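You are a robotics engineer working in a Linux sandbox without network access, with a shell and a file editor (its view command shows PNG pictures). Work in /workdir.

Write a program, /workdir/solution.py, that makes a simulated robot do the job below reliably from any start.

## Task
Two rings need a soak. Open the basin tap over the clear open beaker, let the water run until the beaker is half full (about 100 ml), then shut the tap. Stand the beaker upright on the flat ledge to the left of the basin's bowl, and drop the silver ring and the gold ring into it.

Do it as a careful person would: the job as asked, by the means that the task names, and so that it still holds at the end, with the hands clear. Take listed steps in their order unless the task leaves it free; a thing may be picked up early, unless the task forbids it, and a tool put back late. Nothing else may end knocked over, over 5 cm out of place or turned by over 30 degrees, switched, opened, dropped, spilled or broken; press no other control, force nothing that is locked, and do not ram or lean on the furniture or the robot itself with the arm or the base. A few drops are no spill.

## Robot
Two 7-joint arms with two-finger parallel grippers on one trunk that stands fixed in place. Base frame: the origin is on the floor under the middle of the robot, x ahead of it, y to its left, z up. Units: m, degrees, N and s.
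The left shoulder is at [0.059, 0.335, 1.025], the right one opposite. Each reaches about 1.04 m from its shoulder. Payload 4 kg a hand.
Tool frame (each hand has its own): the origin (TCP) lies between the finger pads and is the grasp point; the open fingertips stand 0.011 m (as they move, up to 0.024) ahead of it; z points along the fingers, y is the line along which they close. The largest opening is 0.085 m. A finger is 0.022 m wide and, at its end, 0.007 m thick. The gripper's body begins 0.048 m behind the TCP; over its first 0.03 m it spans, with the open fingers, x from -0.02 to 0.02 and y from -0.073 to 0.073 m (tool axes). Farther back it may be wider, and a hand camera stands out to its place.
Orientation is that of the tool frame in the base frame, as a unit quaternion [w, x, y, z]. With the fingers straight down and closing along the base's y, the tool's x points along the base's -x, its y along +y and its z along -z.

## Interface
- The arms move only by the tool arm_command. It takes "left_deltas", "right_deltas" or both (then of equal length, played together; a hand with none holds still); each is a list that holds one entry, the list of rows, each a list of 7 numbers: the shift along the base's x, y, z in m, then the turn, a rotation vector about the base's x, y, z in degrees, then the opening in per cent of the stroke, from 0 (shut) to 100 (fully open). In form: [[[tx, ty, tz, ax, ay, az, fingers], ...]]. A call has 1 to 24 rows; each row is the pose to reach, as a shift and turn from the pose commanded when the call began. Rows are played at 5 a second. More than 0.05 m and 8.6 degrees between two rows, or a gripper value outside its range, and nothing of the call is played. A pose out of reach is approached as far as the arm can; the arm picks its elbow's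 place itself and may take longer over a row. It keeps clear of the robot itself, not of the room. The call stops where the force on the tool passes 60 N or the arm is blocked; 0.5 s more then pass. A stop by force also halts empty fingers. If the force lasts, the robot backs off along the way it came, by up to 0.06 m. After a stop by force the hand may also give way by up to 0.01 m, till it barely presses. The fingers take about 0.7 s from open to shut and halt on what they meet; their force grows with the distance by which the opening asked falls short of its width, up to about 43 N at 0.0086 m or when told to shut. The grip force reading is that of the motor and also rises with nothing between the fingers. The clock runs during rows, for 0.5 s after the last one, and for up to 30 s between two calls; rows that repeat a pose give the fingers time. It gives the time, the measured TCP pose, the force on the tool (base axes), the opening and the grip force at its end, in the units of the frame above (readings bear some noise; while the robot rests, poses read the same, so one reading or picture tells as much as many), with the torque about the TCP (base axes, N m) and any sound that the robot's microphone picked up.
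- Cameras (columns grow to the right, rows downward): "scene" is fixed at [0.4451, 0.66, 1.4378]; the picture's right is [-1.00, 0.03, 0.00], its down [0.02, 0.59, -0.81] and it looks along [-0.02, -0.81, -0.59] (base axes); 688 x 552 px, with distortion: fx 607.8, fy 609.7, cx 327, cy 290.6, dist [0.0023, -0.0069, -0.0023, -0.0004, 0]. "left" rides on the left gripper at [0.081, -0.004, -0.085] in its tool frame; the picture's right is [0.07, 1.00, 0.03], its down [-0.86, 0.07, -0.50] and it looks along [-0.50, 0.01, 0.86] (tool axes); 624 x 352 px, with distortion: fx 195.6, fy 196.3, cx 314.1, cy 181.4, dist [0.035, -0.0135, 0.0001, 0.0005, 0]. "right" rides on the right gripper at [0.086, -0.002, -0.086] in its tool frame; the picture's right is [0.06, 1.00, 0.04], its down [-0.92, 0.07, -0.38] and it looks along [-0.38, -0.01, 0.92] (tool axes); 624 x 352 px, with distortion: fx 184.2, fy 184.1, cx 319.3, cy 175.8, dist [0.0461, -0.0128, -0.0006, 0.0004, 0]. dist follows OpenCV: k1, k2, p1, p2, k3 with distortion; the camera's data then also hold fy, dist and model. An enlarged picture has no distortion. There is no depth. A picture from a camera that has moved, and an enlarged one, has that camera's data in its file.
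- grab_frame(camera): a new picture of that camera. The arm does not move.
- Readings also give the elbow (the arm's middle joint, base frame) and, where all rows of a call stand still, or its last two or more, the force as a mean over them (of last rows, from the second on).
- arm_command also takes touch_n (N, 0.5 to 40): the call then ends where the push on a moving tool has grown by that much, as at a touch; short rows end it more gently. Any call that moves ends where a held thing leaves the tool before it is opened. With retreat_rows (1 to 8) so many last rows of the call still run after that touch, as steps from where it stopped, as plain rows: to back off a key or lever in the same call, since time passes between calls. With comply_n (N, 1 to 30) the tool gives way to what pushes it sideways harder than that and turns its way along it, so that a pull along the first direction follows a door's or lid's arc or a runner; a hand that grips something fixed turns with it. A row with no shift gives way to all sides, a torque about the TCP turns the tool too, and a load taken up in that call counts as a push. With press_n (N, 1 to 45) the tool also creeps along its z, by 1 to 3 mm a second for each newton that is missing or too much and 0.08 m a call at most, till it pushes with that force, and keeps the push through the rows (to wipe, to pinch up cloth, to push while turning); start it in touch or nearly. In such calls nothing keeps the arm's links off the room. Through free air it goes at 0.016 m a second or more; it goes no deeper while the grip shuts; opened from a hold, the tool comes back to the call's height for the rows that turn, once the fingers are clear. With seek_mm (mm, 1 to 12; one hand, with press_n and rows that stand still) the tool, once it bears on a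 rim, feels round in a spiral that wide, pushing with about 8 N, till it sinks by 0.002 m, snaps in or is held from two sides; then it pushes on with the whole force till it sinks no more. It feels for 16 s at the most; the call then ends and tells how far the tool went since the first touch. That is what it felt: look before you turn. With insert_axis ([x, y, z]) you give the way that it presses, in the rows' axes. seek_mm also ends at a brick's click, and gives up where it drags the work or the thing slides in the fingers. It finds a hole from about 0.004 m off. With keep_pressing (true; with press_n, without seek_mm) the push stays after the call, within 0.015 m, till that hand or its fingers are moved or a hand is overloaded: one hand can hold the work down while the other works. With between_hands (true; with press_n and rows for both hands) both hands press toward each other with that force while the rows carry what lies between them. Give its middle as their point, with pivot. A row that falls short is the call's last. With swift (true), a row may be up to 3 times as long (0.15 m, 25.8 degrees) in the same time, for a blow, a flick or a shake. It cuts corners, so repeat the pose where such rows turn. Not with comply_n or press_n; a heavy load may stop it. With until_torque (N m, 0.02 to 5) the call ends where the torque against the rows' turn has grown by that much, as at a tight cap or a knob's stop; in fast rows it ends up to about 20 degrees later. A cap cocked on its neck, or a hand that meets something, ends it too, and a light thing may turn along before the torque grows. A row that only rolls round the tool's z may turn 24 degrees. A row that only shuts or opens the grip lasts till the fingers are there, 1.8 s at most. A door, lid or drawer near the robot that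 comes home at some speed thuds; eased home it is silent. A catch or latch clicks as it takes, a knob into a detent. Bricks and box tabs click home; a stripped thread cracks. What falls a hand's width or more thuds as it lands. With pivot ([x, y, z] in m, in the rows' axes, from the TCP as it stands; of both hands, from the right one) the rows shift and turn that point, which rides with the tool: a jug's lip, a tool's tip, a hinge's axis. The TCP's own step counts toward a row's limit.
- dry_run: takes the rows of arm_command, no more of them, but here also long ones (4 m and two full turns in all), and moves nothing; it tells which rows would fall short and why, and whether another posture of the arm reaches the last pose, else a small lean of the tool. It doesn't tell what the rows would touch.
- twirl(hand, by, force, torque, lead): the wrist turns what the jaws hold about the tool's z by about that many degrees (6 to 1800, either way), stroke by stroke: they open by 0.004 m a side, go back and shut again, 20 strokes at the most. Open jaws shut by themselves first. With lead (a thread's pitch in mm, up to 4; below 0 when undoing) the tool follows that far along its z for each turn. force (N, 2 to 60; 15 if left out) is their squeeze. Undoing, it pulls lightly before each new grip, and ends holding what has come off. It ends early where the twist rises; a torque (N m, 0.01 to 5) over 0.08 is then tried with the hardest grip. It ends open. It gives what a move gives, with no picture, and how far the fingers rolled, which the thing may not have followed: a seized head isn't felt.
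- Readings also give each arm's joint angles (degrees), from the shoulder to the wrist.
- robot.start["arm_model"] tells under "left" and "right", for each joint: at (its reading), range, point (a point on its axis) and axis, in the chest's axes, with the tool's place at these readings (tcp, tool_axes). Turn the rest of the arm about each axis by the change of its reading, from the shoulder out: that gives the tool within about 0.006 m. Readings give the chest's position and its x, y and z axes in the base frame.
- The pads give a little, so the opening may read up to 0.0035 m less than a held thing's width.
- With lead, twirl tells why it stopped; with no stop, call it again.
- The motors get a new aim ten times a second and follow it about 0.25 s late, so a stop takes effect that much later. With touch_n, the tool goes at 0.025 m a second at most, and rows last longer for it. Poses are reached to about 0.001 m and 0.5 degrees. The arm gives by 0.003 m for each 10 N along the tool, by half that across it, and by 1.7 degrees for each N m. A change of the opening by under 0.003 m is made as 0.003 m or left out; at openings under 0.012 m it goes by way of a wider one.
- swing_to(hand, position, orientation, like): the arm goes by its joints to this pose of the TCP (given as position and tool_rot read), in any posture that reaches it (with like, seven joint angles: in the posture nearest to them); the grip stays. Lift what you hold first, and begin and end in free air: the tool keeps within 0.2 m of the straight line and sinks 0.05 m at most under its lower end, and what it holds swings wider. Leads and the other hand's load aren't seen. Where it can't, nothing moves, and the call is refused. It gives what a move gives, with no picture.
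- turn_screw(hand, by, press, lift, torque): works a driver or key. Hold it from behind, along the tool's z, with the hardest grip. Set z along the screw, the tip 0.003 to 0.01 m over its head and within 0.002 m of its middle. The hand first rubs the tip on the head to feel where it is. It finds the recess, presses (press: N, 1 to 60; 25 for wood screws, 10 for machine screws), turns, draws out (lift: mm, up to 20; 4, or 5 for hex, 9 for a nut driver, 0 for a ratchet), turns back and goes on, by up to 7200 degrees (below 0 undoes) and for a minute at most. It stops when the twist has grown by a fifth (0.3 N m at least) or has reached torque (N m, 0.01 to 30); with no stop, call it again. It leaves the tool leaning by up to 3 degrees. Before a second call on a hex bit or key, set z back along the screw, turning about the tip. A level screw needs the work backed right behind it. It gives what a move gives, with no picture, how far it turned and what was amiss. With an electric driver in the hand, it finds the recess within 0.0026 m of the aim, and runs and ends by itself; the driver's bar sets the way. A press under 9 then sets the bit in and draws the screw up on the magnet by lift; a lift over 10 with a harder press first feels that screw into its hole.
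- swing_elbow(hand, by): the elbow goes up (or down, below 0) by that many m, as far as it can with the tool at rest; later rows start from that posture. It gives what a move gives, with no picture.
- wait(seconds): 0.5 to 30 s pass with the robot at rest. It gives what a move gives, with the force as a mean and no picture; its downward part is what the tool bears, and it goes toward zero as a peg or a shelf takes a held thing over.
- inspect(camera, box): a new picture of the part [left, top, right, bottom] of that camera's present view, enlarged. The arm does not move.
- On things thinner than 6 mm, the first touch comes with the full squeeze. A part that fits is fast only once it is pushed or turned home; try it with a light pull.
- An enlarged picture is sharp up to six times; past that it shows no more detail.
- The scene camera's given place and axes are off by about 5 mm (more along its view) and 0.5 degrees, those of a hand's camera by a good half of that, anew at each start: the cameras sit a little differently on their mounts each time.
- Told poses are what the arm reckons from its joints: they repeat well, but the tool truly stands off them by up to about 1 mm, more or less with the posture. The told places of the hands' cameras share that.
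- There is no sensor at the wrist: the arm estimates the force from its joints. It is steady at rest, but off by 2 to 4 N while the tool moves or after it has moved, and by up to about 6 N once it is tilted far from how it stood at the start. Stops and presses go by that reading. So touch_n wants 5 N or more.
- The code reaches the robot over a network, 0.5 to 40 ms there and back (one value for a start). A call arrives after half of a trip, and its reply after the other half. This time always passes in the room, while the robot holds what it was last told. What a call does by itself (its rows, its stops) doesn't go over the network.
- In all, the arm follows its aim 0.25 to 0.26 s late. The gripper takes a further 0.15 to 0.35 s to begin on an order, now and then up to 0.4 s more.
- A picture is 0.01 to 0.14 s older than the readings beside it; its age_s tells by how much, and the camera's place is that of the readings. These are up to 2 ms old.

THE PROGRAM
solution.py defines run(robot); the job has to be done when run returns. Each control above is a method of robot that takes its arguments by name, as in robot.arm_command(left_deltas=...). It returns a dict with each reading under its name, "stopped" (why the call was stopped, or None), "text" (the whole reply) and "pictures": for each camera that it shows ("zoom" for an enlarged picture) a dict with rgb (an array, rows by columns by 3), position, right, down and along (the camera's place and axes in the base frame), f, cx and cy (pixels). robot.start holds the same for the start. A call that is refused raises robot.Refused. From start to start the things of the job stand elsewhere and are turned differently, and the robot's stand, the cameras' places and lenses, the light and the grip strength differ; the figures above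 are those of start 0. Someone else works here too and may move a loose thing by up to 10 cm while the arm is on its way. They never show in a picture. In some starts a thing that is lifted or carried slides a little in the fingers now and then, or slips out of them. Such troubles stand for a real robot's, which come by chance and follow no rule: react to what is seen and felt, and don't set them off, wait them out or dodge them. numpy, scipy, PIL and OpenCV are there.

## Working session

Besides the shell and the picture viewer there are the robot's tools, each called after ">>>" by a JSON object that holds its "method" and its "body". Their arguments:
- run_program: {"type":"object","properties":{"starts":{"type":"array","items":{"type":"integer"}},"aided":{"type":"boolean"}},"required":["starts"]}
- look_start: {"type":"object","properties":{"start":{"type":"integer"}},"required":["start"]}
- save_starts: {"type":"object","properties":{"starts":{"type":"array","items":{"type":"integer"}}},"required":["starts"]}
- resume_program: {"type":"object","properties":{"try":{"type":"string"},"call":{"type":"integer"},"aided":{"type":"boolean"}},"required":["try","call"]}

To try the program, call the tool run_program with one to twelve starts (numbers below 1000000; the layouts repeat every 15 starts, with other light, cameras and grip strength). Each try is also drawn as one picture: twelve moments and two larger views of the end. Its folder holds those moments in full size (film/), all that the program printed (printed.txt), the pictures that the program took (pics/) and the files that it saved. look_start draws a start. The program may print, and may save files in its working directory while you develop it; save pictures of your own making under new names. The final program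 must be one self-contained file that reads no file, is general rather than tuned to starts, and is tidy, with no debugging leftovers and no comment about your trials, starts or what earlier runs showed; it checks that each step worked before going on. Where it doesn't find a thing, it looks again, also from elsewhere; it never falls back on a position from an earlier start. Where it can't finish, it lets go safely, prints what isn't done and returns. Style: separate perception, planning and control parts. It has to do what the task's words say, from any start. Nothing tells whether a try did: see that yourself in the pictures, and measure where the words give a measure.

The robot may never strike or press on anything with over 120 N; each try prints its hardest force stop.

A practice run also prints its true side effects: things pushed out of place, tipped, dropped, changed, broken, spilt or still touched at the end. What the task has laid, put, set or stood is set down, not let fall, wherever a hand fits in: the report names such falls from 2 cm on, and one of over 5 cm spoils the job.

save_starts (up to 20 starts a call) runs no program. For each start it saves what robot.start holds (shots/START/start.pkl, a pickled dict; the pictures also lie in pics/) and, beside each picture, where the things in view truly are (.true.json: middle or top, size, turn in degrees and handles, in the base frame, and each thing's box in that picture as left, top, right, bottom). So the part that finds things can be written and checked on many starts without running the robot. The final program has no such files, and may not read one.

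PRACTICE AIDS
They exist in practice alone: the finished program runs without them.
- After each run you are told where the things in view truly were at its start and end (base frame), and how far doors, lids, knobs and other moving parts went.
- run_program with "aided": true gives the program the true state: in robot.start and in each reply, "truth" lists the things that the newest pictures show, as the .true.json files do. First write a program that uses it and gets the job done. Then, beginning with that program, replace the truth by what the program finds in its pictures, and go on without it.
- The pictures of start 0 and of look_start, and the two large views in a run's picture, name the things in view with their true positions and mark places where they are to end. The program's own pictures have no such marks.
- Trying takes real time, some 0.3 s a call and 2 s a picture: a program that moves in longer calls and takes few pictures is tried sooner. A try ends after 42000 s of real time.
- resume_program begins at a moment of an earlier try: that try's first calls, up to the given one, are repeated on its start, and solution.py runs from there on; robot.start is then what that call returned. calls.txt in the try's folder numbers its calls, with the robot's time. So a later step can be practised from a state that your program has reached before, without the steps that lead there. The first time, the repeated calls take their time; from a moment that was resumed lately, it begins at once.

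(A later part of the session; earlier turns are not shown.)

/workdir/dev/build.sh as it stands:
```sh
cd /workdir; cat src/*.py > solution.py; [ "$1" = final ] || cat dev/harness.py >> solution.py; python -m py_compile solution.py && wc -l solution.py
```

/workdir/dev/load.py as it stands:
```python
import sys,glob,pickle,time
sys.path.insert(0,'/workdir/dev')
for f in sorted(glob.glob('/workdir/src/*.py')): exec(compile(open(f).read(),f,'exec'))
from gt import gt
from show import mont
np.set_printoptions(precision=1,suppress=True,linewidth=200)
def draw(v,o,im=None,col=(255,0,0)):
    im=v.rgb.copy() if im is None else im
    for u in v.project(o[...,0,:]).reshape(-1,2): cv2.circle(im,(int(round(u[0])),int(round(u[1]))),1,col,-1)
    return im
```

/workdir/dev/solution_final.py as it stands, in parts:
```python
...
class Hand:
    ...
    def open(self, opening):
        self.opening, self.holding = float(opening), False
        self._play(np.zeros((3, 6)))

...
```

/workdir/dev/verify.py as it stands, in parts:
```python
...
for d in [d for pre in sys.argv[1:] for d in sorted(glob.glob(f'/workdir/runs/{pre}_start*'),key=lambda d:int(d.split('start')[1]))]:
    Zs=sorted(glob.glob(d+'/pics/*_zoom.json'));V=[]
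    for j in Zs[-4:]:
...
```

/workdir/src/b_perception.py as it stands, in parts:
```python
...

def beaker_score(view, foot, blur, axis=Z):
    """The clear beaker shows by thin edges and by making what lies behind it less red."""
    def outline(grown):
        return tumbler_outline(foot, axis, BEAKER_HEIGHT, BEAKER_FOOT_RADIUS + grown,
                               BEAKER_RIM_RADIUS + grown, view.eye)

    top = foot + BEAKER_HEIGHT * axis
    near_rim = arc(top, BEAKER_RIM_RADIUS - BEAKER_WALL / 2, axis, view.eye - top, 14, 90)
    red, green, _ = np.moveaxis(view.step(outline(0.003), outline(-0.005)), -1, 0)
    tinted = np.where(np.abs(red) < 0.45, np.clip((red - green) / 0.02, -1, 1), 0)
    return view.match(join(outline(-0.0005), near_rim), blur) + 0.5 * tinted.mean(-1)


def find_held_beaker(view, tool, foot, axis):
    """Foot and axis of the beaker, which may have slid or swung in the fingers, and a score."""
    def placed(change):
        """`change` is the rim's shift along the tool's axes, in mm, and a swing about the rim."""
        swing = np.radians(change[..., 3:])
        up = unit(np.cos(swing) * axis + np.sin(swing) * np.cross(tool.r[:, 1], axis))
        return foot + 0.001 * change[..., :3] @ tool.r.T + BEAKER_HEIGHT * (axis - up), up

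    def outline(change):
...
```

```bash
cd /workdir && python - <<'EOF'
s=open('src/b_perception.py').read()
a,b=s.index('def beaker_score'),s.index('def find_held_beaker')
t=s[a:b].replace(', axis=Z','').replace('axis','Z')
open('src/b_perception.py','w').write(s[:a]+t+s[b:]);print(t)
EOF
sh dev/build.sh final; sed -i "s/^    Zs=sorted/    if d.endswith('020_start164'): continue\n    Zs=sorted/" dev/verify.py; python dev/verify.py 020
```

```text
def beaker_score(view, foot, blur):
    """The clear beaker shows by thin edges and by making what lies behind it less red."""
    def outline(grown):
        return tumbler_outline(foot, Z, BEAKER_HEIGHT, BEAKER_FOOT_RADIUS + grown,
                               BEAKER_RIM_RADIUS + grown, view.eye)

    top = foot + BEAKER_HEIGHT * Z
    near_rim = arc(top, BEAKER_RIM_RADIUS - BEAKER_WALL / 2, Z, view.eye - top, 14, 90)
    red, green, _ = np.moveZ(view.step(outline(0.003), outline(-0.005)), -1, 0)
    tinted = np.where(np.abs(red) < 0.45, np.clip((red - green) / 0.02, -1, 1), 0)
    return view.match(join(outline(-0.0005), near_rim), blur) + 0.5 * tinted.mean(-1)



1271 solution.pyTraceback (most recent call last):
  File "/workdir/dev/verify.py", line 15, in <module>
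    c=v.eye+r*np.arange(.2,.5,.002)[:,None]-.04*Z;f=c[beaker_score(v,c,2.5).argmax()]
                                                      ~~~~~~~~~~~~^^^^^^^^^
  File "/workdir/src/b_perception.py", line 247, in beaker_score
    red, green, _ = np.moveZ(view.step(outline(0.003), outline(-0.005)), -1, 0)
                    ^^^^^^^^
    raise AttributeError(f"module {__name__!r} has no attribute {attr!r}")
AttributeError: module 'numpy' has no attribute 'moveZ'
```

View /workdir/dev/m.png

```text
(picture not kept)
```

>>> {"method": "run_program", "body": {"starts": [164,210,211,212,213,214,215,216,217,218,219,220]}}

```text
start 164: the program crashed; ended at 41 s after 20 calls; force stops 0; side effects: none; picture: runs/021_start164/film.png
truly, at the start (base frame, m): refill beaker middle [0.559, 0.196, 0.861], turned -146.0 degrees; basin left ledge top [0.544, 0.222, 0.821], turned -84.0 degrees; silver ring middle [0.51, 0.278, 0.825], turned -159.0 degrees; gold ring middle [0.565, 0.282, 0.825], turned 66.0 degrees; basin tap middle [0.723, -0.15, 0.926], turned to -0.0 degrees (shut 0.0, open 28.0); basin tap heat control middle [0.756, -0.161, 0.907], turned to -24.0 degrees (shut -45.0, open 45.0); soap dispenser pump middle [0.771, -0.296, 0.983], slid to -0.0 (shut 0.0, open 0.013); tooth mug middle [0.728, 0.042, 0.873], turned -28.0 degrees; hanging caddy middle [0.702, 0.494, 1.204], turned -84.0 degrees; black tub lid middle [0.687, 0.217, 0.937], turned -98.0 degrees; basin plug middle [0.752, -0.219, 0.832], turned -72.0 degrees; soap dispenser middle [0.772, -0.307, 0.891], turned -176.0 degrees
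truly, at the end (base frame, m): refill beaker middle [0.559, 0.196, 0.861], turned -146.0 degrees; basin left ledge top [0.544, 0.222, 0.821], turned -84.0 degrees; silver ring middle [0.51, 0.278, 0.825], turned -159.0 degrees; gold ring middle [0.565, 0.282, 0.825], turned 66.0 degrees; basin tap middle [0.723, -0.15, 0.926], turned to -0.0 degrees (shut 0.0, open 28.0); tooth mug middle [0.728, 0.042, 0.873], turned -28.0 degrees; basin tap heat control middle [0.756, -0.161, 0.907], turned to -24.0 degrees (shut -45.0, open 45.0); basin plug middle [0.752, -0.219, 0.832], turned -72.0 degrees; black tub lid middle [0.687, 0.217, 0.937], turned -98.0 degrees; ribbed black tub middle [0.687, 0.217, 0.875], turned -98.0 degrees; soap dispenser pump middle [0.771, -0.296, 0.983], slid to -0.0 (shut 0.0, open 0.013); soap dispenser middle [0.772, -0.307, 0.891], turned -176.0 degrees; hanging caddy middle [0.702, 0.494, 1.204], turned -84.0 degrees
truly, parts that move: basin tap turns from 0 (shut) to 28 (open) degrees: -0 at the start, -0 to -0 on the way, -0 at the end; basin tap heat control turns from -45 (shut) to 45 (open) degrees: -24 at the start, -24 to -24 on the way, -24 at the end; soap dispenser pump slides from 0 (shut) to 13 (open) mm: -0 at the start, -0 to -0 on the way, -0 at the end
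Traceback (most recent call last):
  File "solution.py", line 1265, in run
    job.do()
    ~~~~~~^^
  File "solution.py", line 897, in do
    self.fill_and_stand_beaker()
    ~~~~~~~~~~~~~~~~~~~~~~~~~~^^
  File "solution.py", line 1033, in fill_and_stand_beaker
    foot, heading = self.take_beaker()
                    ~~~~~~~~~~~~~~~~^^
  File "solution.py", line 1051, in take_beaker
    foot = self.locate_beaker()
  File "solution.py", line 976, in locate_beaker
    foot, score = best_place(beaker_score, [view], self.scene.ledge(0.003))
                  ~~~~~~~~~~^^^^^^^^^^^^^^^^^^^^^^^^^^^^^^^^^^^^^^^^^^^^^^^
  File "solution.py", line 267, in best_place
    coarse = sum(score(view, places, blur) for view in views)
  File "solution.py", line 267, in <genexpr>
    coarse = sum(score(view, places, blur) for view in views)
                 ~~~~~^^^^^^^^^^^^^^^^^^^^
  File "solution.py", line 417, in beaker_score
    red, green, _ = np.moveZ(view.step(outline(0.003), outline(-0.005)), -1, 0)
                    ^^^^^^^^
AttributeError: module 'numpy' has no attribute 'moveZ'

start 210: the program crashed; ended at 40 s after 20 calls; force stops 0; side effects: none; picture: runs/021_start210/film.png
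truly, at the start (base frame, m): refill beaker middle [0.551, 0.053, 0.867], turned 6.0 degrees; basin left ledge top [0.569, 0.147, 0.827], turned -94.0 degrees; silver ring middle [0.521, 0.214, 0.831], turned -87.0 degrees; gold ring middle [0.565, 0.174, 0.831], turned -87.0 degrees; basin tap middle [0.685, -0.249, 0.932], turned to -0.0 degrees (shut 0.0, open 28.0); black tub lid middle [0.706, 0.027, 0.943], turned -94.0 degrees
truly, at the end (base frame, m): refill beaker middle [0.551, 0.053, 0.867], turned 6.0 degrees; basin left ledge top [0.569, 0.147, 0.827], turned -94.0 degrees; silver ring middle [0.521, 0.214, 0.831], turned -87.0 degrees; gold ring middle [0.565, 0.174, 0.831], turned -87.0 degrees; basin tap middle [0.685, -0.249, 0.932], turned to -0.0 degrees (shut 0.0, open 28.0); tooth mug middle [0.73, -0.159, 0.88], turned -111.0 degrees; basin tap heat control middle [0.715, -0.265, 0.913], turned to -24.0 degrees (shut -45.0, open 45.0); black tub lid middle [0.706, 0.027, 0.943], turned -94.0 degrees; ribbed black tub middle [0.706, 0.027, 0.881], turned -94.0 degrees; basin plug middle [0.699, -0.322, 0.838], turned -51.0 degrees; hanging caddy middle [0.77, 0.389, 1.21], turned -94.0 degrees; soap dispenser pump middle [0.649, -0.463, 0.989], slid to -0.0 (shut 0.0, open 0.013); soap dispenser middle [0.648, -0.474, 0.898], turned 175.0 degrees
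truly, parts that move: basin tap turns from 0 (shut) to 28 (open) degrees: -0 at the start, -0 to -0 on the way, -0 at the end; basin tap heat control turns from -45 (shut) to 45 (open) degrees: -24 at the start, -24 to -24 on the way, -24 at the end; soap dispenser pump slides from 0 (shut) to 13 (open) mm: -0 at the start, -0 to -0 on the way, -0 at the end
Traceback (most recent call last):
  File "solution.py", line 1265, in run
    job.do()
    ~~~~~~^^
  File "solution.py", line 897, in do
    self.fill_and_stand_beaker()
    ~~~~~~~~~~~~~~~~~~~~~~~~~~^^
  File "solution.py", line 1033, in fill_and_stand_beaker
    foot, heading = self.take_beaker()
                    ~~~~~~~~~~~~~~~~^^
  File "solution.py", line 1051, in take_beaker
    foot = self.locate_beaker()
  File "solution.py", line 976, in locate_beaker
    foot, score = best_place(beaker_score, [view], self.scene.ledge(0.003))
                  ~~~~~~~~~~^^^^^^^^^^^^^^^^^^^^^^^^^^^^^^^^^^^^^^^^^^^^^^^
  File "solution.py", line 267, in best_place
    coarse = sum(score(view, places, blur) for view in views)
  File "solution.py", line 267, in <genexpr>
    coarse = sum(score(view, places, blur) for view in views)
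                 ~~~~~^^^^^^^^^^^^^^^^^^^^
  File "solution.py", line 417, in beaker_score
    red, green, _ = np.moveZ(view.step(outline(0.003), outline(-0.005)), -1, 0)
                    ^^^^^^^^
AttributeError: module 'numpy' has no attribute 'moveZ'

start 211: the program crashed; ended at 40 s after 20 calls; force stops 0; side effects: none; picture: runs/021_start211/film.png
truly, at the start (base frame, m): refill beaker middle [0.592, 0.13, 0.879], turned 11.0 degrees; basin left ledge top [0.592, 0.215, 0.839], turned -85.0 degrees; silver ring middle [0.555, 0.263, 0.843], turned -53.0 degrees; gold ring middle [0.638, 0.291, 0.843], turned -79.0 degrees
truly, at the end (base frame, m): refill beaker middle [0.592, 0.13, 0.879], turned 11.0 degrees; basin left ledge top [0.592, 0.215, 0.839], turned -85.0 degrees; silver ring middle [0.555, 0.263, 0.843], turned -53.0 degrees; gold ring middle [0.638, 0.291, 0.843], turned -79.0 degrees; tooth mug middle [0.765, -0.043, 0.892], turned -118.0 degrees; basin tap middle [0.769, -0.157, 0.944], turned to -0.0 degrees (shut 0.0, open 28.0); basin tap heat control middle [0.802, -0.168, 0.925], turned to -24.0 degrees (shut -45.0, open 45.0); black tub lid middle [0.754, 0.108, 0.955], turned -69.0 degrees; ribbed black tub middle [0.754, 0.108, 0.893], turned -69.0 degrees; basin plug middle [0.805, -0.236, 0.85], turned -143.0 degrees; hanging caddy middle [0.751, 0.486, 1.222], turned -85.0 degrees; soap dispenser middle [0.822, -0.322, 0.91], turned 156.0 degrees
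truly, parts that move: basin tap turns from 0 (shut) to 28 (open) degrees: -0 at the start, -0 to -0 on the way, -0 at the end; basin tap heat control turns from -45 (shut) to 45 (open) degrees: -24 at the start, -24 to -24 on the way, -24 at the end
Traceback (most recent call last):
  File "solution.py", line 1265, in run
    job.do()
    ~~~~~~^^
  File "solution.py", line 897, in do
    self.fill_and_stand_beaker()
    ~~~~~~~~~~~~~~~~~~~~~~~~~~^^
  File "solution.py", line 1033, in fill_and_stand_beaker
    foot, heading = self.take_beaker()
                    ~~~~~~~~~~~~~~~~^^
  File "solution.py", line 1051, in take_beaker
    foot = self.locate_beaker()
  File "solution.py", line 976, in locate_beaker
    foot, score = best_place(beaker_score, [view], self.scene.ledge(0.003))
                  ~~~~~~~~~~^^^^^^^^^^^^^^^^^^^^^^^^^^^^^^^^^^^^^^^^^^^^^^^
  File "solution.py", line 267, in best_place
    coarse = sum(score(view, places, blur) for view in views)
  File "solution.py", line 267, in <genexpr>
    coarse = sum(score(view, places, blur) for view in views)
                 ~~~~~^^^^^^^^^^^^^^^^^^^^
  File "solution.py", line 417, in beaker_score
    red, green, _ = np.moveZ(view.step(outline(0.003), outline(-0.005)), -1, 0)
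                    ^^^^^^^^
AttributeError: module 'numpy' has no attribute 'moveZ'

start 212: the program crashed; ended at 41 s after 20 calls; force stops 0; side effects: none; picture: runs/021_start212/film.png
truly, at the start (base frame, m): refill beaker middle [0.591, 0.173, 0.876], turned 178.0 degrees; basin left ledge top [0.549, 0.197, 0.836], turned -83.0 degrees; silver ring middle [0.494, 0.201, 0.84], turned 78.0 degrees; gold ring middle [0.594, 0.285, 0.84], turned -93.0 degrees; basin tap middle [0.735, -0.172, 0.941], turned to -0.0 degrees (shut 0.0, open 28.0); basin tap heat control middle [0.768, -0.182, 0.922], turned to -24.0 degrees (shut -45.0, open 45.0); tooth mug middle [0.739, -0.063, 0.888], turned -63.0 degrees; hanging caddy middle [0.701, 0.472, 1.219], turned -83.0 degrees; black tub lid middle [0.709, 0.133, 0.952], turned -92.0 degrees; soap dispenser pump middle [0.796, -0.32, 0.998], slid to -0.0 (shut 0.0, open 0.013); basin plug middle [0.767, -0.239, 0.847], turned -56.0 degrees; ribbed black tub middle [0.709, 0.133, 0.89], turned -92.0 degrees
truly, at the end (base frame, m): refill beaker middle [0.591, 0.173, 0.876], turned 178.0 degrees; basin left ledge top [0.549, 0.197, 0.836], turned -83.0 degrees; silver ring middle [0.494, 0.201, 0.84], turned 78.0 degrees; gold ring middle [0.594, 0.285, 0.84], turned -93.0 degrees; basin tap middle [0.735, -0.172, 0.941], turned to -0.0 degrees (shut 0.0, open 28.0); tooth mug middle [0.739, -0.063, 0.888], turned -63.0 degrees; basin tap heat control middle [0.768, -0.182, 0.922], turned to -24.0 degrees (shut -45.0, open 45.0); black tub lid middle [0.709, 0.133, 0.952], turned -92.0 degrees; ribbed black tub middle [0.709, 0.133, 0.89], turned -92.0 degrees; basin plug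 middle [0.767, -0.239, 0.847], turned -56.0 degrees; soap dispenser pump middle [0.796, -0.32, 0.998], slid to -0.0 (shut 0.0, open 0.013); hanging caddy middle [0.701, 0.472, 1.219], turned -83.0 degrees; soap dispenser middle [0.798, -0.331, 0.906], turned -165.0 degrees
truly, parts that move: basin tap turns from 0 (shut) to 28 (open) degrees: -0 at the start, -0 to -0 on the way, -0 at the end; basin tap heat control turns from -45 (shut) to 45 (open) degrees: -24 at the start, -24 to -24 on the way, -24 at the end; soap dispenser pump slides from 0 (shut) to 13 (open) mm: -0 at the start, -0 to -0 on the way, -0 at the end
Traceback (most recent call last):
  File "solution.py", line 1265, in run
    job.do()
    ~~~~~~^^
  File "solution.py", line 897, in do
    self.fill_and_stand_beaker()
    ~~~~~~~~~~~~~~~~~~~~~~~~~~^^
  File "solution.py", line 1033, in fill_and_stand_beaker
    foot, heading = self.take_beaker()
                    ~~~~~~~~~~~~~~~~^^
  File "solution.py", line 1051, in take_beaker
    foot = self.locate_beaker()
  File "solution.py", line 976, in locate_beaker
    foot, score = best_place(beaker_score, [view], self.scene.ledge(0.003))
                  ~~~~~~~~~~^^^^^^^^^^^^^^^^^^^^^^^^^^^^^^^^^^^^^^^^^^^^^^^
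  File "solution.py", line 267, in best_place
    coarse = sum(score(view, places, blur) for view in views)
  File "solution.py", line 267, in <genexpr>
    coarse = sum(score(view, places, blur) for view in views)
                 ~~~~~^^^^^^^^^^^^^^^^^^^^
  File "solution.py", line 417, in beaker_score
    red, green, _ = np.moveZ(view.step(outline(0.003), outline(-0.005)), -1, 0)
                    ^^^^^^^^
AttributeError: module 'numpy' has no attribute 'moveZ'

start 213: the program crashed; ended at 39 s after 20 calls; force stops 0; side effects: none; picture: runs/021_start213/film.png
truly, at the start (base frame, m): refill beaker middle [0.547, 0.175, 0.864], turned -72.0 degrees; basin left ledge top [0.489, 0.267, 0.824], turned -85.0 degrees; silver ring middle [0.456, 0.341, 0.828], turned 2.0 degrees; gold ring middle [0.536, 0.281, 0.828], turned -139.0 degrees; basin tap middle [0.665, -0.106, 0.929], turned to -0.0 degrees (shut 0.0, open 28.0); tooth mug middle [0.649, 0.019, 0.876], turned -93.0 degrees; basin tap heat control middle [0.698, -0.117, 0.91], turned to -24.0 degrees (shut -45.0, open 45.0); hanging caddy middle [0.65, 0.538, 1.207], turned -85.0 degrees; black tub lid middle [0.647, 0.258, 0.94], turned -57.0 degrees; soap dispenser pump middle [0.664, -0.304, 0.986], slid to -0.0 (shut 0.0, open 0.013); basin plug middle [0.682, -0.197, 0.835], turned -85.0 degrees; ribbed black tub middle [0.647, 0.258, 0.878], turned -57.0 degrees
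truly, at the end (base frame, m): refill beaker middle [0.547, 0.175, 0.864], turned -72.0 degrees; basin left ledge top [0.489, 0.267, 0.824], turned -85.0 degrees; silver ring middle [0.456, 0.341, 0.828], turned 2.0 degrees; gold ring middle [0.536, 0.281, 0.828], turned -139.0 degrees; tooth mug middle [0.649, 0.019, 0.876], turned -93.0 degrees; basin tap middle [0.665, -0.106, 0.929], turned to -0.0 degrees (shut 0.0, open 28.0); basin tap heat control middle [0.698, -0.117, 0.91], turned to -24.0 degrees (shut -45.0, open 45.0); basin plug middle [0.682, -0.197, 0.835], turned -85.0 degrees; black tub lid middle [0.647, 0.258, 0.94], turned -57.0 degrees; ribbed black tub middle [0.647, 0.258, 0.878], turned -57.0 degrees; soap dispenser pump middle [0.664, -0.304, 0.986], slid to -0.0 (shut 0.0, open 0.013); hanging caddy middle [0.65, 0.538, 1.207], turned -85.0 degrees; soap dispenser middle [0.673, -0.311, 0.894], turned -130.0 degrees
truly, parts that move: basin tap turns from 0 (shut) to 28 (open) degrees: -0 at the start, -0 to -0 on the way, -0 at the end; basin tap heat control turns from -45 (shut) to 45 (open) degrees: -24 at the start, -24 to -24 on the way, -24 at the end; soap dispenser pump slides from 0 (shut) to 13 (open) mm: -0 at the start, -0 to -0 on the way, -0 at the end
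Traceback (most recent call last):
  File "solution.py", line 1265, in run
    job.do()
    ~~~~~~^^
  File "solution.py", line 897, in do
    self.fill_and_stand_beaker()
    ~~~~~~~~~~~~~~~~~~~~~~~~~~^^
  File "solution.py", line 1033, in fill_and_stand_beaker
    foot, heading = self.take_beaker()
                    ~~~~~~~~~~~~~~~~^^
  File "solution.py", line 1051, in take_beaker
    foot = self.locate_beaker()
  File "solution.py", line 976, in locate_beaker
    foot, score = best_place(beaker_score, [view], self.scene.ledge(0.003))
                  ~~~~~~~~~~^^^^^^^^^^^^^^^^^^^^^^^^^^^^^^^^^^^^^^^^^^^^^^^
  File "solution.py", line 267, in best_place
    coarse = sum(score(view, places, blur) for view in views)
  File "solution.py", line 267, in <genexpr>
    coarse = sum(score(view, places, blur) for view in views)
                 ~~~~~^^^^^^^^^^^^^^^^^^^^
  File "solution.py", line 417, in beaker_score
    red, green, _ = np.moveZ(view.step(outline(0.003), outline(-0.005)), -1, 0)
                    ^^^^^^^^
AttributeError: module 'numpy' has no attribute 'moveZ'

start 214: the program crashed; ended at 39 s after 20 calls; force stops 0; side effects: none; picture: runs/021_start214/film.png
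truly, at the start (base frame, m): refill beaker middle [0.615, 0.176, 0.869], turned 51.0 degrees; basin left ledge top [0.577, 0.248, 0.829], turned -86.0 degrees; silver ring middle [0.555, 0.35, 0.833], turned 16.0 degrees; gold ring middle [0.65, 0.287, 0.833], turned 57.0 degrees; basin tap middle [0.742, -0.13, 0.934], turned to -0.0 degrees (shut 0.0, open 28.0); black tub lid middle [0.738, 0.141, 0.945], turned -114.0 degrees
truly, at the end (base frame, m): refill beaker middle [0.615, 0.176, 0.869], turned 51.0 degrees; basin left ledge top [0.577, 0.248, 0.829], turned -86.0 degrees; silver ring middle [0.555, 0.35, 0.833], turned 16.0 degrees; gold ring middle [0.65, 0.287, 0.833], turned 57.0 degrees; basin tap middle [0.742, -0.13, 0.934], turned to -0.0 degrees (shut 0.0, open 28.0); tooth mug middle [0.764, -0.026, 0.881], turned -40.0 degrees; basin tap heat control middle [0.774, -0.142, 0.915], turned to -24.0 degrees (shut -45.0, open 45.0); black tub lid middle [0.738, 0.141, 0.945], turned -114.0 degrees; ribbed black tub middle [0.738, 0.141, 0.883], turned -114.0 degrees; basin plug middle [0.754, -0.214, 0.84], turned -132.0 degrees; soap dispenser pump middle [0.754, -0.318, 0.991], slid to -0.0 (shut 0.0, open 0.013); hanging caddy middle [0.746, 0.514, 1.212], turned -86.0 degrees; soap dispenser middle [0.754, -0.329, 0.899], turned -177.0 degrees
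truly, parts that move: basin tap turns from 0 (shut) to 28 (open) degrees: -0 at the start, -0 to -0 on the way, -0 at the end; basin tap heat control turns from -45 (shut) to 45 (open) degrees: -24 at the start, -24 to -24 on the way, -24 at the end; soap dispenser pump slides from 0 (shut) to 13 (open) mm: -0 at the start, -0 to -0 on the way, -0 at the end
Traceback (most recent call last):
  File "solution.py", line 1265, in run
    job.do()
    ~~~~~~^^
  File "solution.py", line 897, in do
    self.fill_and_stand_beaker()
    ~~~~~~~~~~~~~~~~~~~~~~~~~~^^
  File "solution.py", line 1033, in fill_and_stand_beaker
    foot, heading = self.take_beaker()
                    ~~~~~~~~~~~~~~~~^^
  File "solution.py", line 1051, in take_beaker
    foot = self.locate_beaker()
  File "solution.py", line 976, in locate_beaker
    foot, score = best_place(beaker_score, [view], self.scene.ledge(0.003))
                  ~~~~~~~~~~^^^^^^^^^^^^^^^^^^^^^^^^^^^^^^^^^^^^^^^^^^^^^^^
  File "solution.py", line 267, in best_place
    coarse = sum(score(view, places, blur) for view in views)
  File "solution.py", line 267, in <genexpr>
    coarse = sum(score(view, places, blur) for view in views)
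                 ~~~~~^^^^^^^^^^^^^^^^^^^^
  File "solution.py", line 417, in beaker_score
    red, green, _ = np.moveZ(view.step(outline(0.003), outline(-0.005)), -1, 0)
                    ^^^^^^^^
AttributeError: module 'numpy' has no attribute 'moveZ'

start 215: the program crashed; ended at 40 s after 20 calls; force stops 0; side effects: none; picture: runs/021_start215/film.png
truly, at the start (base frame, m): refill beaker middle [0.581, 0.052, 0.865], turned -150.0 degrees; basin left ledge top [0.622, 0.111, 0.825], turned -95.0 degrees; silver ring middle [0.558, 0.183, 0.829], turned 109.0 degrees; gold ring middle [0.684, 0.183, 0.829], turned -144.0 degrees; basin tap middle [0.726, -0.289, 0.93], turned to -0.0 degrees (shut 0.0, open 28.0); basin tap heat control middle [0.755, -0.306, 0.911], turned to -24.0 degrees (shut -45.0, open 45.0); tooth mug middle [0.752, -0.147, 0.877], turned -61.0 degrees
truly, at the end (base frame, m): refill beaker middle [0.581, 0.052, 0.865], turned -150.0 degrees; basin left ledge top [0.622, 0.111, 0.825], turned -95.0 degrees; silver ring middle [0.558, 0.183, 0.829], turned 109.0 degrees; gold ring middle [0.684, 0.183, 0.829], turned -144.0 degrees; basin tap middle [0.726, -0.289, 0.93], turned to -0.0 degrees (shut 0.0, open 28.0); tooth mug middle [0.752, -0.147, 0.877], turned -61.0 degrees; basin tap heat control middle [0.755, -0.306, 0.911], turned to -24.0 degrees (shut -45.0, open 45.0); basin plug middle [0.734, -0.358, 0.836], turned -114.0 degrees; black tub lid middle [0.758, 0.042, 0.941], turned -84.0 degrees; ribbed black tub middle [0.758, 0.042, 0.879], turned -84.0 degrees; hanging caddy middle [0.829, 0.347, 1.208], turned -95.0 degrees; soap dispenser pump middle [0.704, -0.524, 0.987],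 slid to -0.0 (shut 0.0, open 0.013); soap dispenser middle [0.715, -0.528, 0.895], turned -113.0 degrees
truly, parts that move: basin tap turns from 0 (shut) to 28 (open) degrees: -0 at the start, -0 to -0 on the way, -0 at the end; basin tap heat control turns from -45 (shut) to 45 (open) degrees: -24 at the start, -24 to -24 on the way, -24 at the end; soap dispenser pump slides from 0 (shut) to 13 (open) mm: -0 at the start, -0 to -0 on the way, -0 at the end
Traceback (most recent call last):
  File "solution.py", line 1265, in run
    job.do()
    ~~~~~~^^
  File "solution.py", line 897, in do
    self.fill_and_stand_beaker()
    ~~~~~~~~~~~~~~~~~~~~~~~~~~^^
  File "solution.py", line 1033, in fill_and_stand_beaker
    foot, heading = self.take_beaker()
                    ~~~~~~~~~~~~~~~~^^
  File "solution.py", line 1051, in take_beaker
    foot = self.locate_beaker()
  File "solution.py", line 976, in locate_beaker
    foot, score = best_place(beaker_score, [view], self.scene.ledge(0.003))
                  ~~~~~~~~~~^^^^^^^^^^^^^^^^^^^^^^^^^^^^^^^^^^^^^^^^^^^^^^^
  File "solution.py", line 267, in best_place
    coarse = sum(score(view, places, blur) for view in views)
  File "solution.py", line 267, in <genexpr>
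    coarse = sum(score(view, places, blur) for view in views)
                 ~~~~~^^^^^^^^^^^^^^^^^^^^
  File "solution.py", line 417, in beaker_score
    red, green, _ = np.moveZ(view.step(outline(0.003), outline(-0.005)), -1, 0)
                    ^^^^^^^^
AttributeError: module 'numpy' has no attribute 'moveZ'

start 216: the program crashed; ended at 41 s after 20 calls; force stops 0; side effects: none; picture: runs/021_start216/film.png
truly, at the start (base frame, m): refill beaker middle [0.613, 0.032, 0.867], turned -58.0 degrees; basin left ledge top [0.597, 0.11, 0.827], turned -94.0 degrees; silver ring middle [0.53, 0.167, 0.831], turned 10.0 degrees; gold ring middle [0.609, 0.195, 0.831], turned -86.0 degrees; basin tap middle [0.708, -0.287, 0.932], turned to -0.0 degrees (shut 0.0, open 28.0); basin tap heat control middle [0.738, -0.304, 0.913], turned to -24.0 degrees (shut -45.0, open 45.0); soap dispenser pump middle [0.729, -0.46, 0.989], slid to -0.0 (shut 0.0, open 0.013); tooth mug middle [0.736, -0.14, 0.88], turned -81.0 degrees
truly, at the end (base frame, m): refill beaker middle [0.613, 0.032, 0.867], turned -58.0 degrees; basin left ledge top [0.597, 0.11, 0.827], turned -94.0 degrees; silver ring middle [0.53, 0.167, 0.831], turned 10.0 degrees; gold ring middle [0.609, 0.195, 0.831], turned -86.0 degrees; basin tap middle [0.708, -0.287, 0.932], turned to -0.0 degrees (shut 0.0, open 28.0); tooth mug middle [0.736, -0.14, 0.88], turned -81.0 degrees; basin tap heat control middle [0.738, -0.304, 0.913], turned to -24.0 degrees (shut -45.0, open 45.0); basin plug middle [0.716, -0.357, 0.838], turned -54.0 degrees; black tub lid middle [0.745, 0.056, 0.943], turned -85.0 degrees; ribbed black tub middle [0.745, 0.056, 0.882], turned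 -85.0 degrees; soap dispenser pump middle [0.729, -0.46, 0.989], slid to -0.0 (shut 0.0, open 0.013); hanging caddy middle [0.8, 0.35, 1.211], turned -94.0 degrees; soap dispenser middle [0.734, -0.47, 0.898], turned -149.0 degrees
truly, parts that move: basin tap turns from 0 (shut) to 28 (open) degrees: -0 at the start, -0 to -0 on the way, -0 at the end; basin tap heat control turns from -45 (shut) to 45 (open) degrees: -24 at the start, -24 to -24 on the way, -24 at the end; soap dispenser pump slides from 0 (shut) to 13 (open) mm: -0 at the start, -0 to -0 on the way, -0 at the end
Traceback (most recent call last):
  File "solution.py", line 1265, in run
    job.do()
    ~~~~~~^^
  File "solution.py", line 897, in do
    self.fill_and_stand_beaker()
    ~~~~~~~~~~~~~~~~~~~~~~~~~~^^
  File "solution.py", line 1033, in fill_and_stand_beaker
    foot, heading = self.take_beaker()
                    ~~~~~~~~~~~~~~~~^^
  File "solution.py", line 1051, in take_beaker
    foot = self.locate_beaker()
  File "solution.py", line 976, in locate_beaker
    foot, score = best_place(beaker_score, [view], self.scene.ledge(0.003))
                  ~~~~~~~~~~^^^^^^^^^^^^^^^^^^^^^^^^^^^^^^^^^^^^^^^^^^^^^^^
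  File "solution.py", line 267, in best_place
    coarse = sum(score(view, places, blur) for view in views)
  File "solution.py", line 267, in <genexpr>
    coarse = sum(score(view, places, blur) for view in views)
                 ~~~~~^^^^^^^^^^^^^^^^^^^^
  File "solution.py", line 417, in beaker_score
    red, green, _ = np.moveZ(view.step(outline(0.003), outline(-0.005)), -1, 0)
                    ^^^^^^^^
AttributeError: module 'numpy' has no attribute 'moveZ'

start 217: the program crashed; ended at 40 s after 20 calls; force stops 0; side effects: none; picture: runs/021_start217/film.png
truly, at the start (base frame, m): refill beaker middle [0.53, 0.013, 0.865], turned 119.0 degrees; basin left ledge top [0.572, 0.12, 0.825], turned -93.0 degrees; silver ring middle [0.498, 0.099, 0.829], turned 106.0 degrees; gold ring middle [0.552, 0.154, 0.829], turned 65.0 degrees; basin tap middle [0.69, -0.275, 0.93], turned to -0.0 degrees (shut 0.0, open 28.0); black tub lid middle [0.703, -0.04, 0.941], turned -64.0 degrees; basin tap heat control middle [0.721, -0.291, 0.911], turned to -24.0 degrees (shut -45.0, open 45.0); ribbed black tub middle [0.703, -0.04, 0.879], turned -64.0 degrees; tooth mug middle [0.737, -0.203, 0.878], turned -94.0 degrees; hanging caddy middle [0.772, 0.363, 1.208], turned -93.0 degrees; soap dispenser pump middle [0.723, -0.428, 0.987], slid to -0.0 (shut 0.0, open 0.013); basin plug middle [0.698, -0.349, 0.836], turned -137.0 degrees
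truly, at the end (base frame, m): refill beaker middle [0.53, 0.013, 0.865], turned 119.0 degrees; basin left ledge top [0.572, 0.12, 0.825], turned -93.0 degrees; silver ring middle [0.498, 0.099, 0.829], turned 106.0 degrees; gold ring middle [0.552, 0.154, 0.829], turned 65.0 degrees; basin tap middle [0.69, -0.275, 0.93], turned to -0.0 degrees (shut 0.0, open 28.0); black tub lid middle [0.703, -0.04, 0.941], turned -64.0 degrees; ribbed black tub middle [0.703, -0.04, 0.879], turned -64.0 degrees; tooth mug middle [0.737, -0.203, 0.878], turned -94.0 degrees; basin tap heat control middle [0.721, -0.291, 0.911], turned to -24.0 degrees (shut -45.0, open 45.0); basin plug middle [0.698, -0.349, 0.836], turned -137.0 degrees; hanging caddy middle [0.772, 0.363, 1.208], turned -93.0 degrees; soap dispenser middle [0.728, -0.438, 0.896], turned -152.0 degrees
truly, parts that move: basin tap turns from 0 (shut) to 28 (open) degrees: -0 at the start, -0 to -0 on the way, -0 at the end; basin tap heat control turns from -45 (shut) to 45 (open) degrees: -24 at the start, -24 to -24 on the way, -24 at the end; soap dispenser pump slides from 0 (shut) to 13 (open) mm: -0 at the start, -0 to -0 on the way, -0 at the end
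Traceback (most recent call last):
  File "solution.py", line 1265, in run
    job.do()
    ~~~~~~^^
  File "solution.py", line 897, in do
    self.fill_and_stand_beaker()
    ~~~~~~~~~~~~~~~~~~~~~~~~~~^^
  File "solution.py", line 1033, in fill_and_stand_beaker
    foot, heading = self.take_beaker()
                    ~~~~~~~~~~~~~~~~^^
  File "solution.py", line 1051, in take_beaker
    foot = self.locate_beaker()
  File "solution.py", line 976, in locate_beaker
    foot, score = best_place(beaker_score, [view], self.scene.ledge(0.003))
                  ~~~~~~~~~~^^^^^^^^^^^^^^^^^^^^^^^^^^^^^^^^^^^^^^^^^^^^^^^
  File "solution.py", line 267, in best_place
    coarse = sum(score(view, places, blur) for view in views)
  File "solution.py", line 267, in <genexpr>
    coarse = sum(score(view, places, blur) for view in views)
                 ~~~~~^^^^^^^^^^^^^^^^^^^^
  File "solution.py", line 417, in beaker_score
    red, green, _ = np.moveZ(view.step(outline(0.003), outline(-0.005)), -1, 0)
                    ^^^^^^^^
AttributeError: module 'numpy' has no attribute 'moveZ'

start 218: the program crashed; ended at 39 s after 20 calls; force stops 0; side effects: none; picture: runs/021_start218/film.png
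truly, at the start (base frame, m): refill beaker middle [0.562, 0.086, 0.874], turned -171.0 degrees; basin left ledge top [0.585, 0.191, 0.834], turned -90.0 degrees; silver ring middle [0.531, 0.272, 0.838], turned -71.0 degrees; gold ring middle [0.576, 0.298, 0.838], turned 11.0 degrees; black tub lid middle [0.722, 0.107, 0.95], turned -36.0 degrees; basin tap middle [0.726, -0.197, 0.939], turned to -0.0 degrees (shut 0.0, open 28.0); hanging caddy middle [0.769, 0.446, 1.217], turned -90.0 degrees; tooth mug middle [0.721, -0.053, 0.886], turned -120.0 degrees
truly, at the end (base frame, m): refill beaker middle [0.562, 0.086, 0.874], turned -171.0 degrees; basin left ledge top [0.585, 0.191, 0.834], turned -90.0 degrees; silver ring middle [0.531, 0.272, 0.838], turned -71.0 degrees; gold ring middle [0.576, 0.298, 0.838], turned 11.0 degrees; tooth mug middle [0.721, -0.053, 0.886], turned -120.0 degrees; basin tap middle [0.726, -0.197, 0.939], turned to -0.0 degrees (shut 0.0, open 28.0); basin tap heat control middle [0.757, -0.211, 0.92], turned to -24.0 degrees (shut -45.0, open 45.0); black tub lid middle [0.722, 0.107, 0.95], turned -36.0 degrees; ribbed black tub middle [0.722, 0.107, 0.888], turned -36.0 degrees; basin plug middle [0.745, -0.284, 0.845], turned -41.0 degrees; soap dispenser pump middle [0.747, -0.402, 0.996], slid to -0.0 (shut 0.0, open 0.013); soap dispenser middle [0.752, -0.412, 0.904], turned -155.0 degrees
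truly, parts that move: basin tap turns from 0 (shut) to 28 (open) degrees: -0 at the start, -0 to -0 on the way, -0 at the end; basin tap heat control turns from -45 (shut) to 45 (open) degrees: -24 at the start, -24 to -24 on the way, -24 at the end; soap dispenser pump slides from 0 (shut) to 13 (open) mm: -0 at the start, -0 to -0 on the way, -0 at the end
Traceback (most recent call last):
  File "solution.py", line 1265, in run
    job.do()
    ~~~~~~^^
  File "solution.py", line 897, in do
    self.fill_and_stand_beaker()
    ~~~~~~~~~~~~~~~~~~~~~~~~~~^^
  File "solution.py", line 1033, in fill_and_stand_beaker
    foot, heading = self.take_beaker()
                    ~~~~~~~~~~~~~~~~^^
  File "solution.py", line 1051, in take_beaker
    foot = self.locate_beaker()
  File "solution.py", line 976, in locate_beaker
    foot, score = best_place(beaker_score, [view], self.scene.ledge(0.003))
                  ~~~~~~~~~~^^^^^^^^^^^^^^^^^^^^^^^^^^^^^^^^^^^^^^^^^^^^^^^
  File "solution.py", line 267, in best_place
    coarse = sum(score(view, places, blur) for view in views)
  File "solution.py", line 267, in <genexpr>
    coarse = sum(score(view, places, blur) for view in views)
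                 ~~~~~^^^^^^^^^^^^^^^^^^^^
  File "solution.py", line 417, in beaker_score
    red, green, _ = np.moveZ(view.step(outline(0.003), outline(-0.005)), -1, 0)
                    ^^^^^^^^
AttributeError: module 'numpy' has no attribute 'moveZ'

start 219: the program crashed; ended at 41 s after 20 calls; force stops 0; side effects: none; picture: runs/021_start219/film.png
truly, at the start (base frame, m): refill beaker middle [0.52, 0.127, 0.861], turned 21.0 degrees; basin left ledge top [0.523, 0.198, 0.821], turned -84.0 degrees; silver ring middle [0.473, 0.285, 0.825], turned -167.0 degrees; gold ring middle [0.526, 0.248, 0.825], turned -135.0 degrees; basin tap middle [0.705, -0.173, 0.926], turned to -0.0 degrees (shut 0.0, open 28.0); basin tap heat control middle [0.738, -0.183, 0.907], turned to -24.0 degrees (shut -45.0, open 45.0); tooth mug middle [0.739, -0.091, 0.873], turned -29.0 degrees; black tub lid middle [0.673, 0.179, 0.937], turned -39.0 degrees; basin plug middle [0.74, -0.252, 0.832], turned -48.0 degrees; soap dispenser pump middle [0.735, -0.399, 0.983], slid to -0.0 (shut 0.0, open 0.013); ribbed black tub middle [0.673, 0.179, 0.875], turned -39.0 degrees
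truly, at the end (base frame, m): refill beaker middle [0.52, 0.127, 0.861], turned 21.0 degrees; basin left ledge top [0.523, 0.198, 0.821], turned -84.0 degrees; silver ring middle [0.473, 0.285, 0.825], turned -167.0 degrees; gold ring middle [0.526, 0.248, 0.825], turned -135.0 degrees; basin tap middle [0.705, -0.173, 0.926], turned to -0.0 degrees (shut 0.0, open 28.0); tooth mug middle [0.739, -0.091, 0.873], turned -29.0 degrees; basin tap heat control middle [0.738, -0.183, 0.907], turned to -24.0 degrees (shut -45.0, open 45.0); black tub lid middle [0.673, 0.179, 0.937], turned -39.0 degrees; basin plug middle [0.74, -0.252, 0.832], turned -48.0 degrees; ribbed black tub middle [0.673, 0.179, 0.875], turned -39.0 degrees; hanging caddy middle [0.68, 0.471, 1.204], turned -84.0 degrees; soap dispenser middle [0.74, -0.41, 0.891], turned -157.0 degrees
truly, parts that move: basin tap turns from 0 (shut) to 28 (open) degrees: -0 at the start, -0 to -0 on the way, -0 at the end; basin tap heat control turns from -45 (shut) to 45 (open) degrees: -24 at the start, -24 to -24 on the way, -24 at the end; soap dispenser pump slides from 0 (shut) to 13 (open) mm: -0 at the start, -0 to -0 on the way, -0 at the end
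Traceback (most recent call last):
  File "solution.py", line 1265, in run
    job.do()
    ~~~~~~^^
  File "solution.py", line 897, in do
    self.fill_and_stand_beaker()
    ~~~~~~~~~~~~~~~~~~~~~~~~~~^^
  File "solution.py", line 1033, in fill_and_stand_beaker
    foot, heading = self.take_beaker()
                    ~~~~~~~~~~~~~~~~^^
  File "solution.py", line 1051, in take_beaker
    foot = self.locate_beaker()
  File "solution.py", line 976, in locate_beaker
    foot, score = best_place(beaker_score, [view], self.scene.ledge(0.003))
                  ~~~~~~~~~~^^^^^^^^^^^^^^^^^^^^^^^^^^^^^^^^^^^^^^^^^^^^^^^
  File "solution.py", line 267, in best_place
    coarse = sum(score(view, places, blur) for view in views)
  File "solution.py", line 267, in <genexpr>
    coarse = sum(score(view, places, blur) for view in views)
                 ~~~~~^^^^^^^^^^^^^^^^^^^^
  File "solution.py", line 417, in beaker_score
    red, green, _ = np.moveZ(view.step(outline(0.003), outline(-0.005)), -1, 0)
                    ^^^^^^^^
AttributeError: module 'numpy' has no attribute 'moveZ'

start 220: the program crashed; ended at 40 s after 20 calls; force stops 0; side effects: none; picture: runs/021_start220/film.png
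truly, at the start (base frame, m): refill beaker middle [0.584, 0.075, 0.876], turned -148.0 degrees; basin left ledge top [0.583, 0.163, 0.836], turned -94.0 degrees; silver ring middle [0.572, 0.248, 0.84], turned 84.0 degrees; gold ring middle [0.635, 0.263, 0.84], turned 41.0 degrees; basin tap middle [0.699, -0.233, 0.941], turned to -0.0 degrees (shut 0.0, open 28.0)
truly, at the end (base frame, m): refill beaker middle [0.584, 0.075, 0.876], turned -148.0 degrees; basin left ledge top [0.583, 0.163, 0.836], turned -94.0 degrees; silver ring middle [0.572, 0.248, 0.84], turned 84.0 degrees; gold ring middle [0.635, 0.263, 0.84], turned 41.0 degrees; basin tap middle [0.699, -0.233, 0.941], turned to -0.0 degrees (shut 0.0, open 28.0); tooth mug middle [0.748, -0.14, 0.888], turned -114.0 degrees; black tub lid middle [0.709, 0.05, 0.952], turned -137.0 degrees; basin tap heat control middle [0.73, -0.249, 0.922], turned to -24.0 degrees (shut -45.0, open 45.0); ribbed black tub middle [0.709, 0.05, 0.89], turned -137.0 degrees; basin plug middle [0.705, -0.304, 0.847], turned -63.0 degrees; hanging caddy middle [0.783, 0.406, 1.219], turned -94.0 degrees; soap dispenser pump middle [0.725, -0.429, 0.998], slid to -0.0 (shut 0.0, open 0.013); soap dispenser middle [0.727, -0.44, 0.906], turned -170.0 degrees
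truly, parts that move: basin tap turns from 0 (shut) to 28 (open) degrees: -0 at the start, -0 to -0 on the way, -0 at the end; basin tap heat control turns from -45 (shut) to 45 (open) degrees: -24 at the start, -24 to -24 on the way, -24 at the end; soap dispenser pump slides from 0 (shut) to 13 (open) mm: -0 at the start, -0 to -0 on the way, -0 at the end
Traceback (most recent call last):
  File "solution.py", line 1265, in run
    job.do()
    ~~~~~~^^
  File "solution.py", line 897, in do
    self.fill_and_stand_beaker()
    ~~~~~~~~~~~~~~~~~~~~~~~~~~^^
  File "solution.py", line 1033, in fill_and_stand_beaker
    foot, heading = self.take_beaker()
                    ~~~~~~~~~~~~~~~~^^
  File "solution.py", line 1051, in take_beaker
    foot = self.locate_beaker()
  File "solution.py", line 976, in locate_beaker
    foot, score = best_place(beaker_score, [view], self.scene.ledge(0.003))
                  ~~~~~~~~~~^^^^^^^^^^^^^^^^^^^^^^^^^^^^^^^^^^^^^^^^^^^^^^^
  File "solution.py", line 267, in best_place
    coarse = sum(score(view, places, blur) for view in views)
  File "solution.py", line 267, in <genexpr>
    coarse = sum(score(view, places, blur) for view in views)
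                 ~~~~~^^^^^^^^^^^^^^^^^^^^
  File "solution.py", line 417, in beaker_score
    red, green, _ = np.moveZ(view.step(outline(0.003), outline(-0.005)), -1, 0)
                    ^^^^^^^^
AttributeError: module 'numpy' has no attribute 'moveZ'
```

```bash
cd /workdir && sed -i 's/np.moveZ/np.moveaxis/' src/b_perception.py && sh dev/build.sh final && diff solution.py dev/solution_final.py; python dev/b2.py 4; python dev/verify.py 020
```

```text
1271 solution.py
175c175
< BEAKER_SEEN, HELD_BEAKER_SEEN, HALF_HIDDEN_BEAKER_SEEN = 0.57, 0.28, 0.42
---
> BEAKER_SEEN, HELD_BEAKER_SEEN, HALF_HIDDEN_BEAKER_SEEN = 0.54, 0.28, 0.42
409,410c409,410
< def beaker_score(view, foot, blur):
<     """The clear beaker shows by thin edges and by making what lies behind it less red."""
---
> def beaker_score(view, foot, blur, axis=Z):
>     """The clear beaker shows by thin edges and by dimming, a little, what lies behind it."""
412c412
<         return tumbler_outline(foot, Z, BEAKER_HEIGHT, BEAKER_FOOT_RADIUS + grown,
---
>         return tumbler_outline(foot, axis, BEAKER_HEIGHT, BEAKER_FOOT_RADIUS + grown,
415,419c415,419
<     top = foot + BEAKER_HEIGHT * Z
<     near_rim = arc(top, BEAKER_RIM_RADIUS - BEAKER_WALL / 2, Z, view.eye - top, 14, 90)
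<     red, green, _ = np.moveaxis(view.step(outline(0.003), outline(-0.005)), -1, 0)
<     tinted = np.where(np.abs(red) < 0.45, np.clip((red - green) / 0.02, -1, 1), 0)
<     return view.match(join(outline(-0.0005), near_rim), blur) + 0.5 * tinted.mean(-1)
---
>     top = foot + BEAKER_HEIGHT * axis
>     near_rim = arc(top, BEAKER_RIM_RADIUS - BEAKER_WALL / 2, axis, view.eye - top, 14, 90)
>     step = view.step(outline(0.003), outline(-0.005))[..., 0]
>     dimmed = np.where(np.abs(step) < 0.45, np.clip(step / 0.08, -1, 1), 0)
>     return view.match(join(outline(-0.0005), near_rim), blur) + 0.5 * dimmed.mean(-1)
score err false globalerr dim step
011_start21:9 close [0.68 2.33 0.25 2.35 0.3  0.09]
164:051 far [0.72 2.74 0.38 1.17 0.11 0.05]
164:044 far [0.76 1.87 0.38 1.15 0.1  0.03]
011_start24:10 close [0.76 1.19 0.34 1.2  0.25 0.05]
score pct [0.88 0.96 1.02] false top [0.45 0.46 0.47 0.47 0.48 0.48 0.52 0.56] step pct [0.1  0.16 0.21] err pct [2.15 3.68 6.49]
start150 score 0.91 level 48.8 mm = 50% of capacity 60 zooms 
start151 score 0.78 level 48.0 mm = 49% of capacity 50 zooms 
start152 score 0.96 level 49.8 mm = 52% of capacity 53 zooms 
start153 score 1.00 level 47.8 mm = 49% of capacity 64 zooms 
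start154 score 0.93 level 48.5 mm = 50% of capacity 52 zooms 
start155 score 0.93 level 48.3 mm = 50% of capacity 58 zooms 
start156 score 1.00 level 48.8 mm = 50% of capacity 54 zooms 
start158 score 0.98 level 49.0 mm = 51% of capacity 53 zooms 
start159 score 1.02 level 49.5 mm = 51% of capacity 57 zooms 
start161 score 0.94 level 48.3 mm = 50% of capacity 54 zooms 
start162 score 0.87 level 47.0 mm = 48% of capacity 52 zooms 
```

View /workdir/dev/m.png

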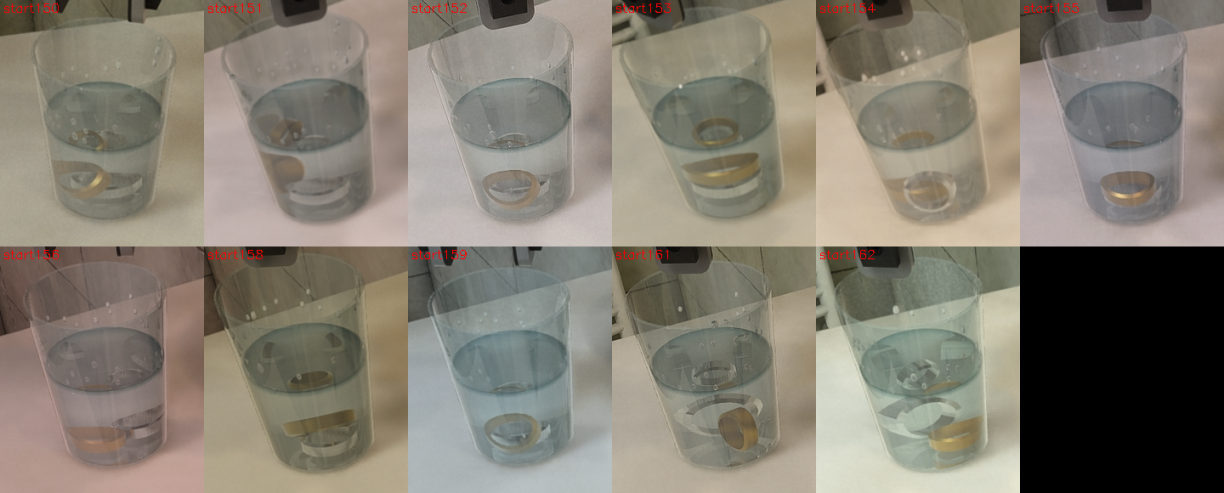

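>>> {"method": "run_program", "body": {"starts": [164]}}

```text
start 164: the program ran to its end; ended at 219 s after 150 calls; force stops 0; side effects: none; picture: runs/022_start164/film.png
truly, at the start (base frame, m): refill beaker middle [0.559, 0.196, 0.861], turned -146.0 degrees; basin left ledge top [0.544, 0.222, 0.821], turned -84.0 degrees; silver ring middle [0.51, 0.278, 0.825], turned -159.0 degrees; gold ring middle [0.565, 0.282, 0.825], turned 66.0 degrees; basin tap middle [0.723, -0.15, 0.926], turned to -0.0 degrees (shut 0.0, open 28.0); basin tap heat control middle [0.756, -0.161, 0.907], turned to -24.0 degrees (shut -45.0, open 45.0); soap dispenser pump middle [0.771, -0.296, 0.983], slid to -0.0 (shut 0.0, open 0.013); tooth mug middle [0.728, 0.042, 0.873], turned -28.0 degrees; hanging caddy middle [0.702, 0.494, 1.204], turned -84.0 degrees; black tub lid middle [0.687, 0.217, 0.937], turned -98.0 degrees; basin plug middle [0.752, -0.219, 0.832], turned -72.0 degrees; soap dispenser middle [0.772, -0.307, 0.891], turned -176.0 degrees
truly, at the end (base frame, m): refill beaker middle [0.532, 0.158, 0.861], turned -136.0 degrees; basin left ledge top [0.544, 0.222, 0.821], turned -84.0 degrees; gold ring middle [0.53, 0.17, 0.834], turned 59.0 degrees; basin tap middle [0.723, -0.15, 0.926], turned to -0.0 degrees (shut 0.0, open 28.0); tooth mug middle [0.728, 0.042, 0.873], turned -28.0 degrees; basin tap heat control middle [0.756, -0.161, 0.907], turned to -24.0 degrees (shut -45.0, open 45.0); basin plug middle [0.752, -0.219, 0.832], turned -72.0 degrees; black tub lid middle [0.687, 0.217, 0.937], turned -98.0 degrees; ribbed black tub middle [0.687, 0.217, 0.875], turned -98.0 degrees; soap dispenser pump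 middle [0.771, -0.296, 0.983], slid to -0.0 (shut 0.0, open 0.013); soap dispenser middle [0.772, -0.307, 0.891], turned -176.0 degrees; hanging caddy middle [0.702, 0.494, 1.204], turned -84.0 degrees
truly, parts that move: basin tap turns from 0 (shut) to 28 (open) degrees: -0 at the start, -0 to 3 on the way, -0 at the end; basin tap heat control turns from -45 (shut) to 45 (open) degrees: -24 at the start, -24.3 to -24 on the way, -24 at the end; soap dispenser pump slides from 0 (shut) to 13 (open) mm: -0 at the start, -0 to -0 on the way, -0 at the end
```

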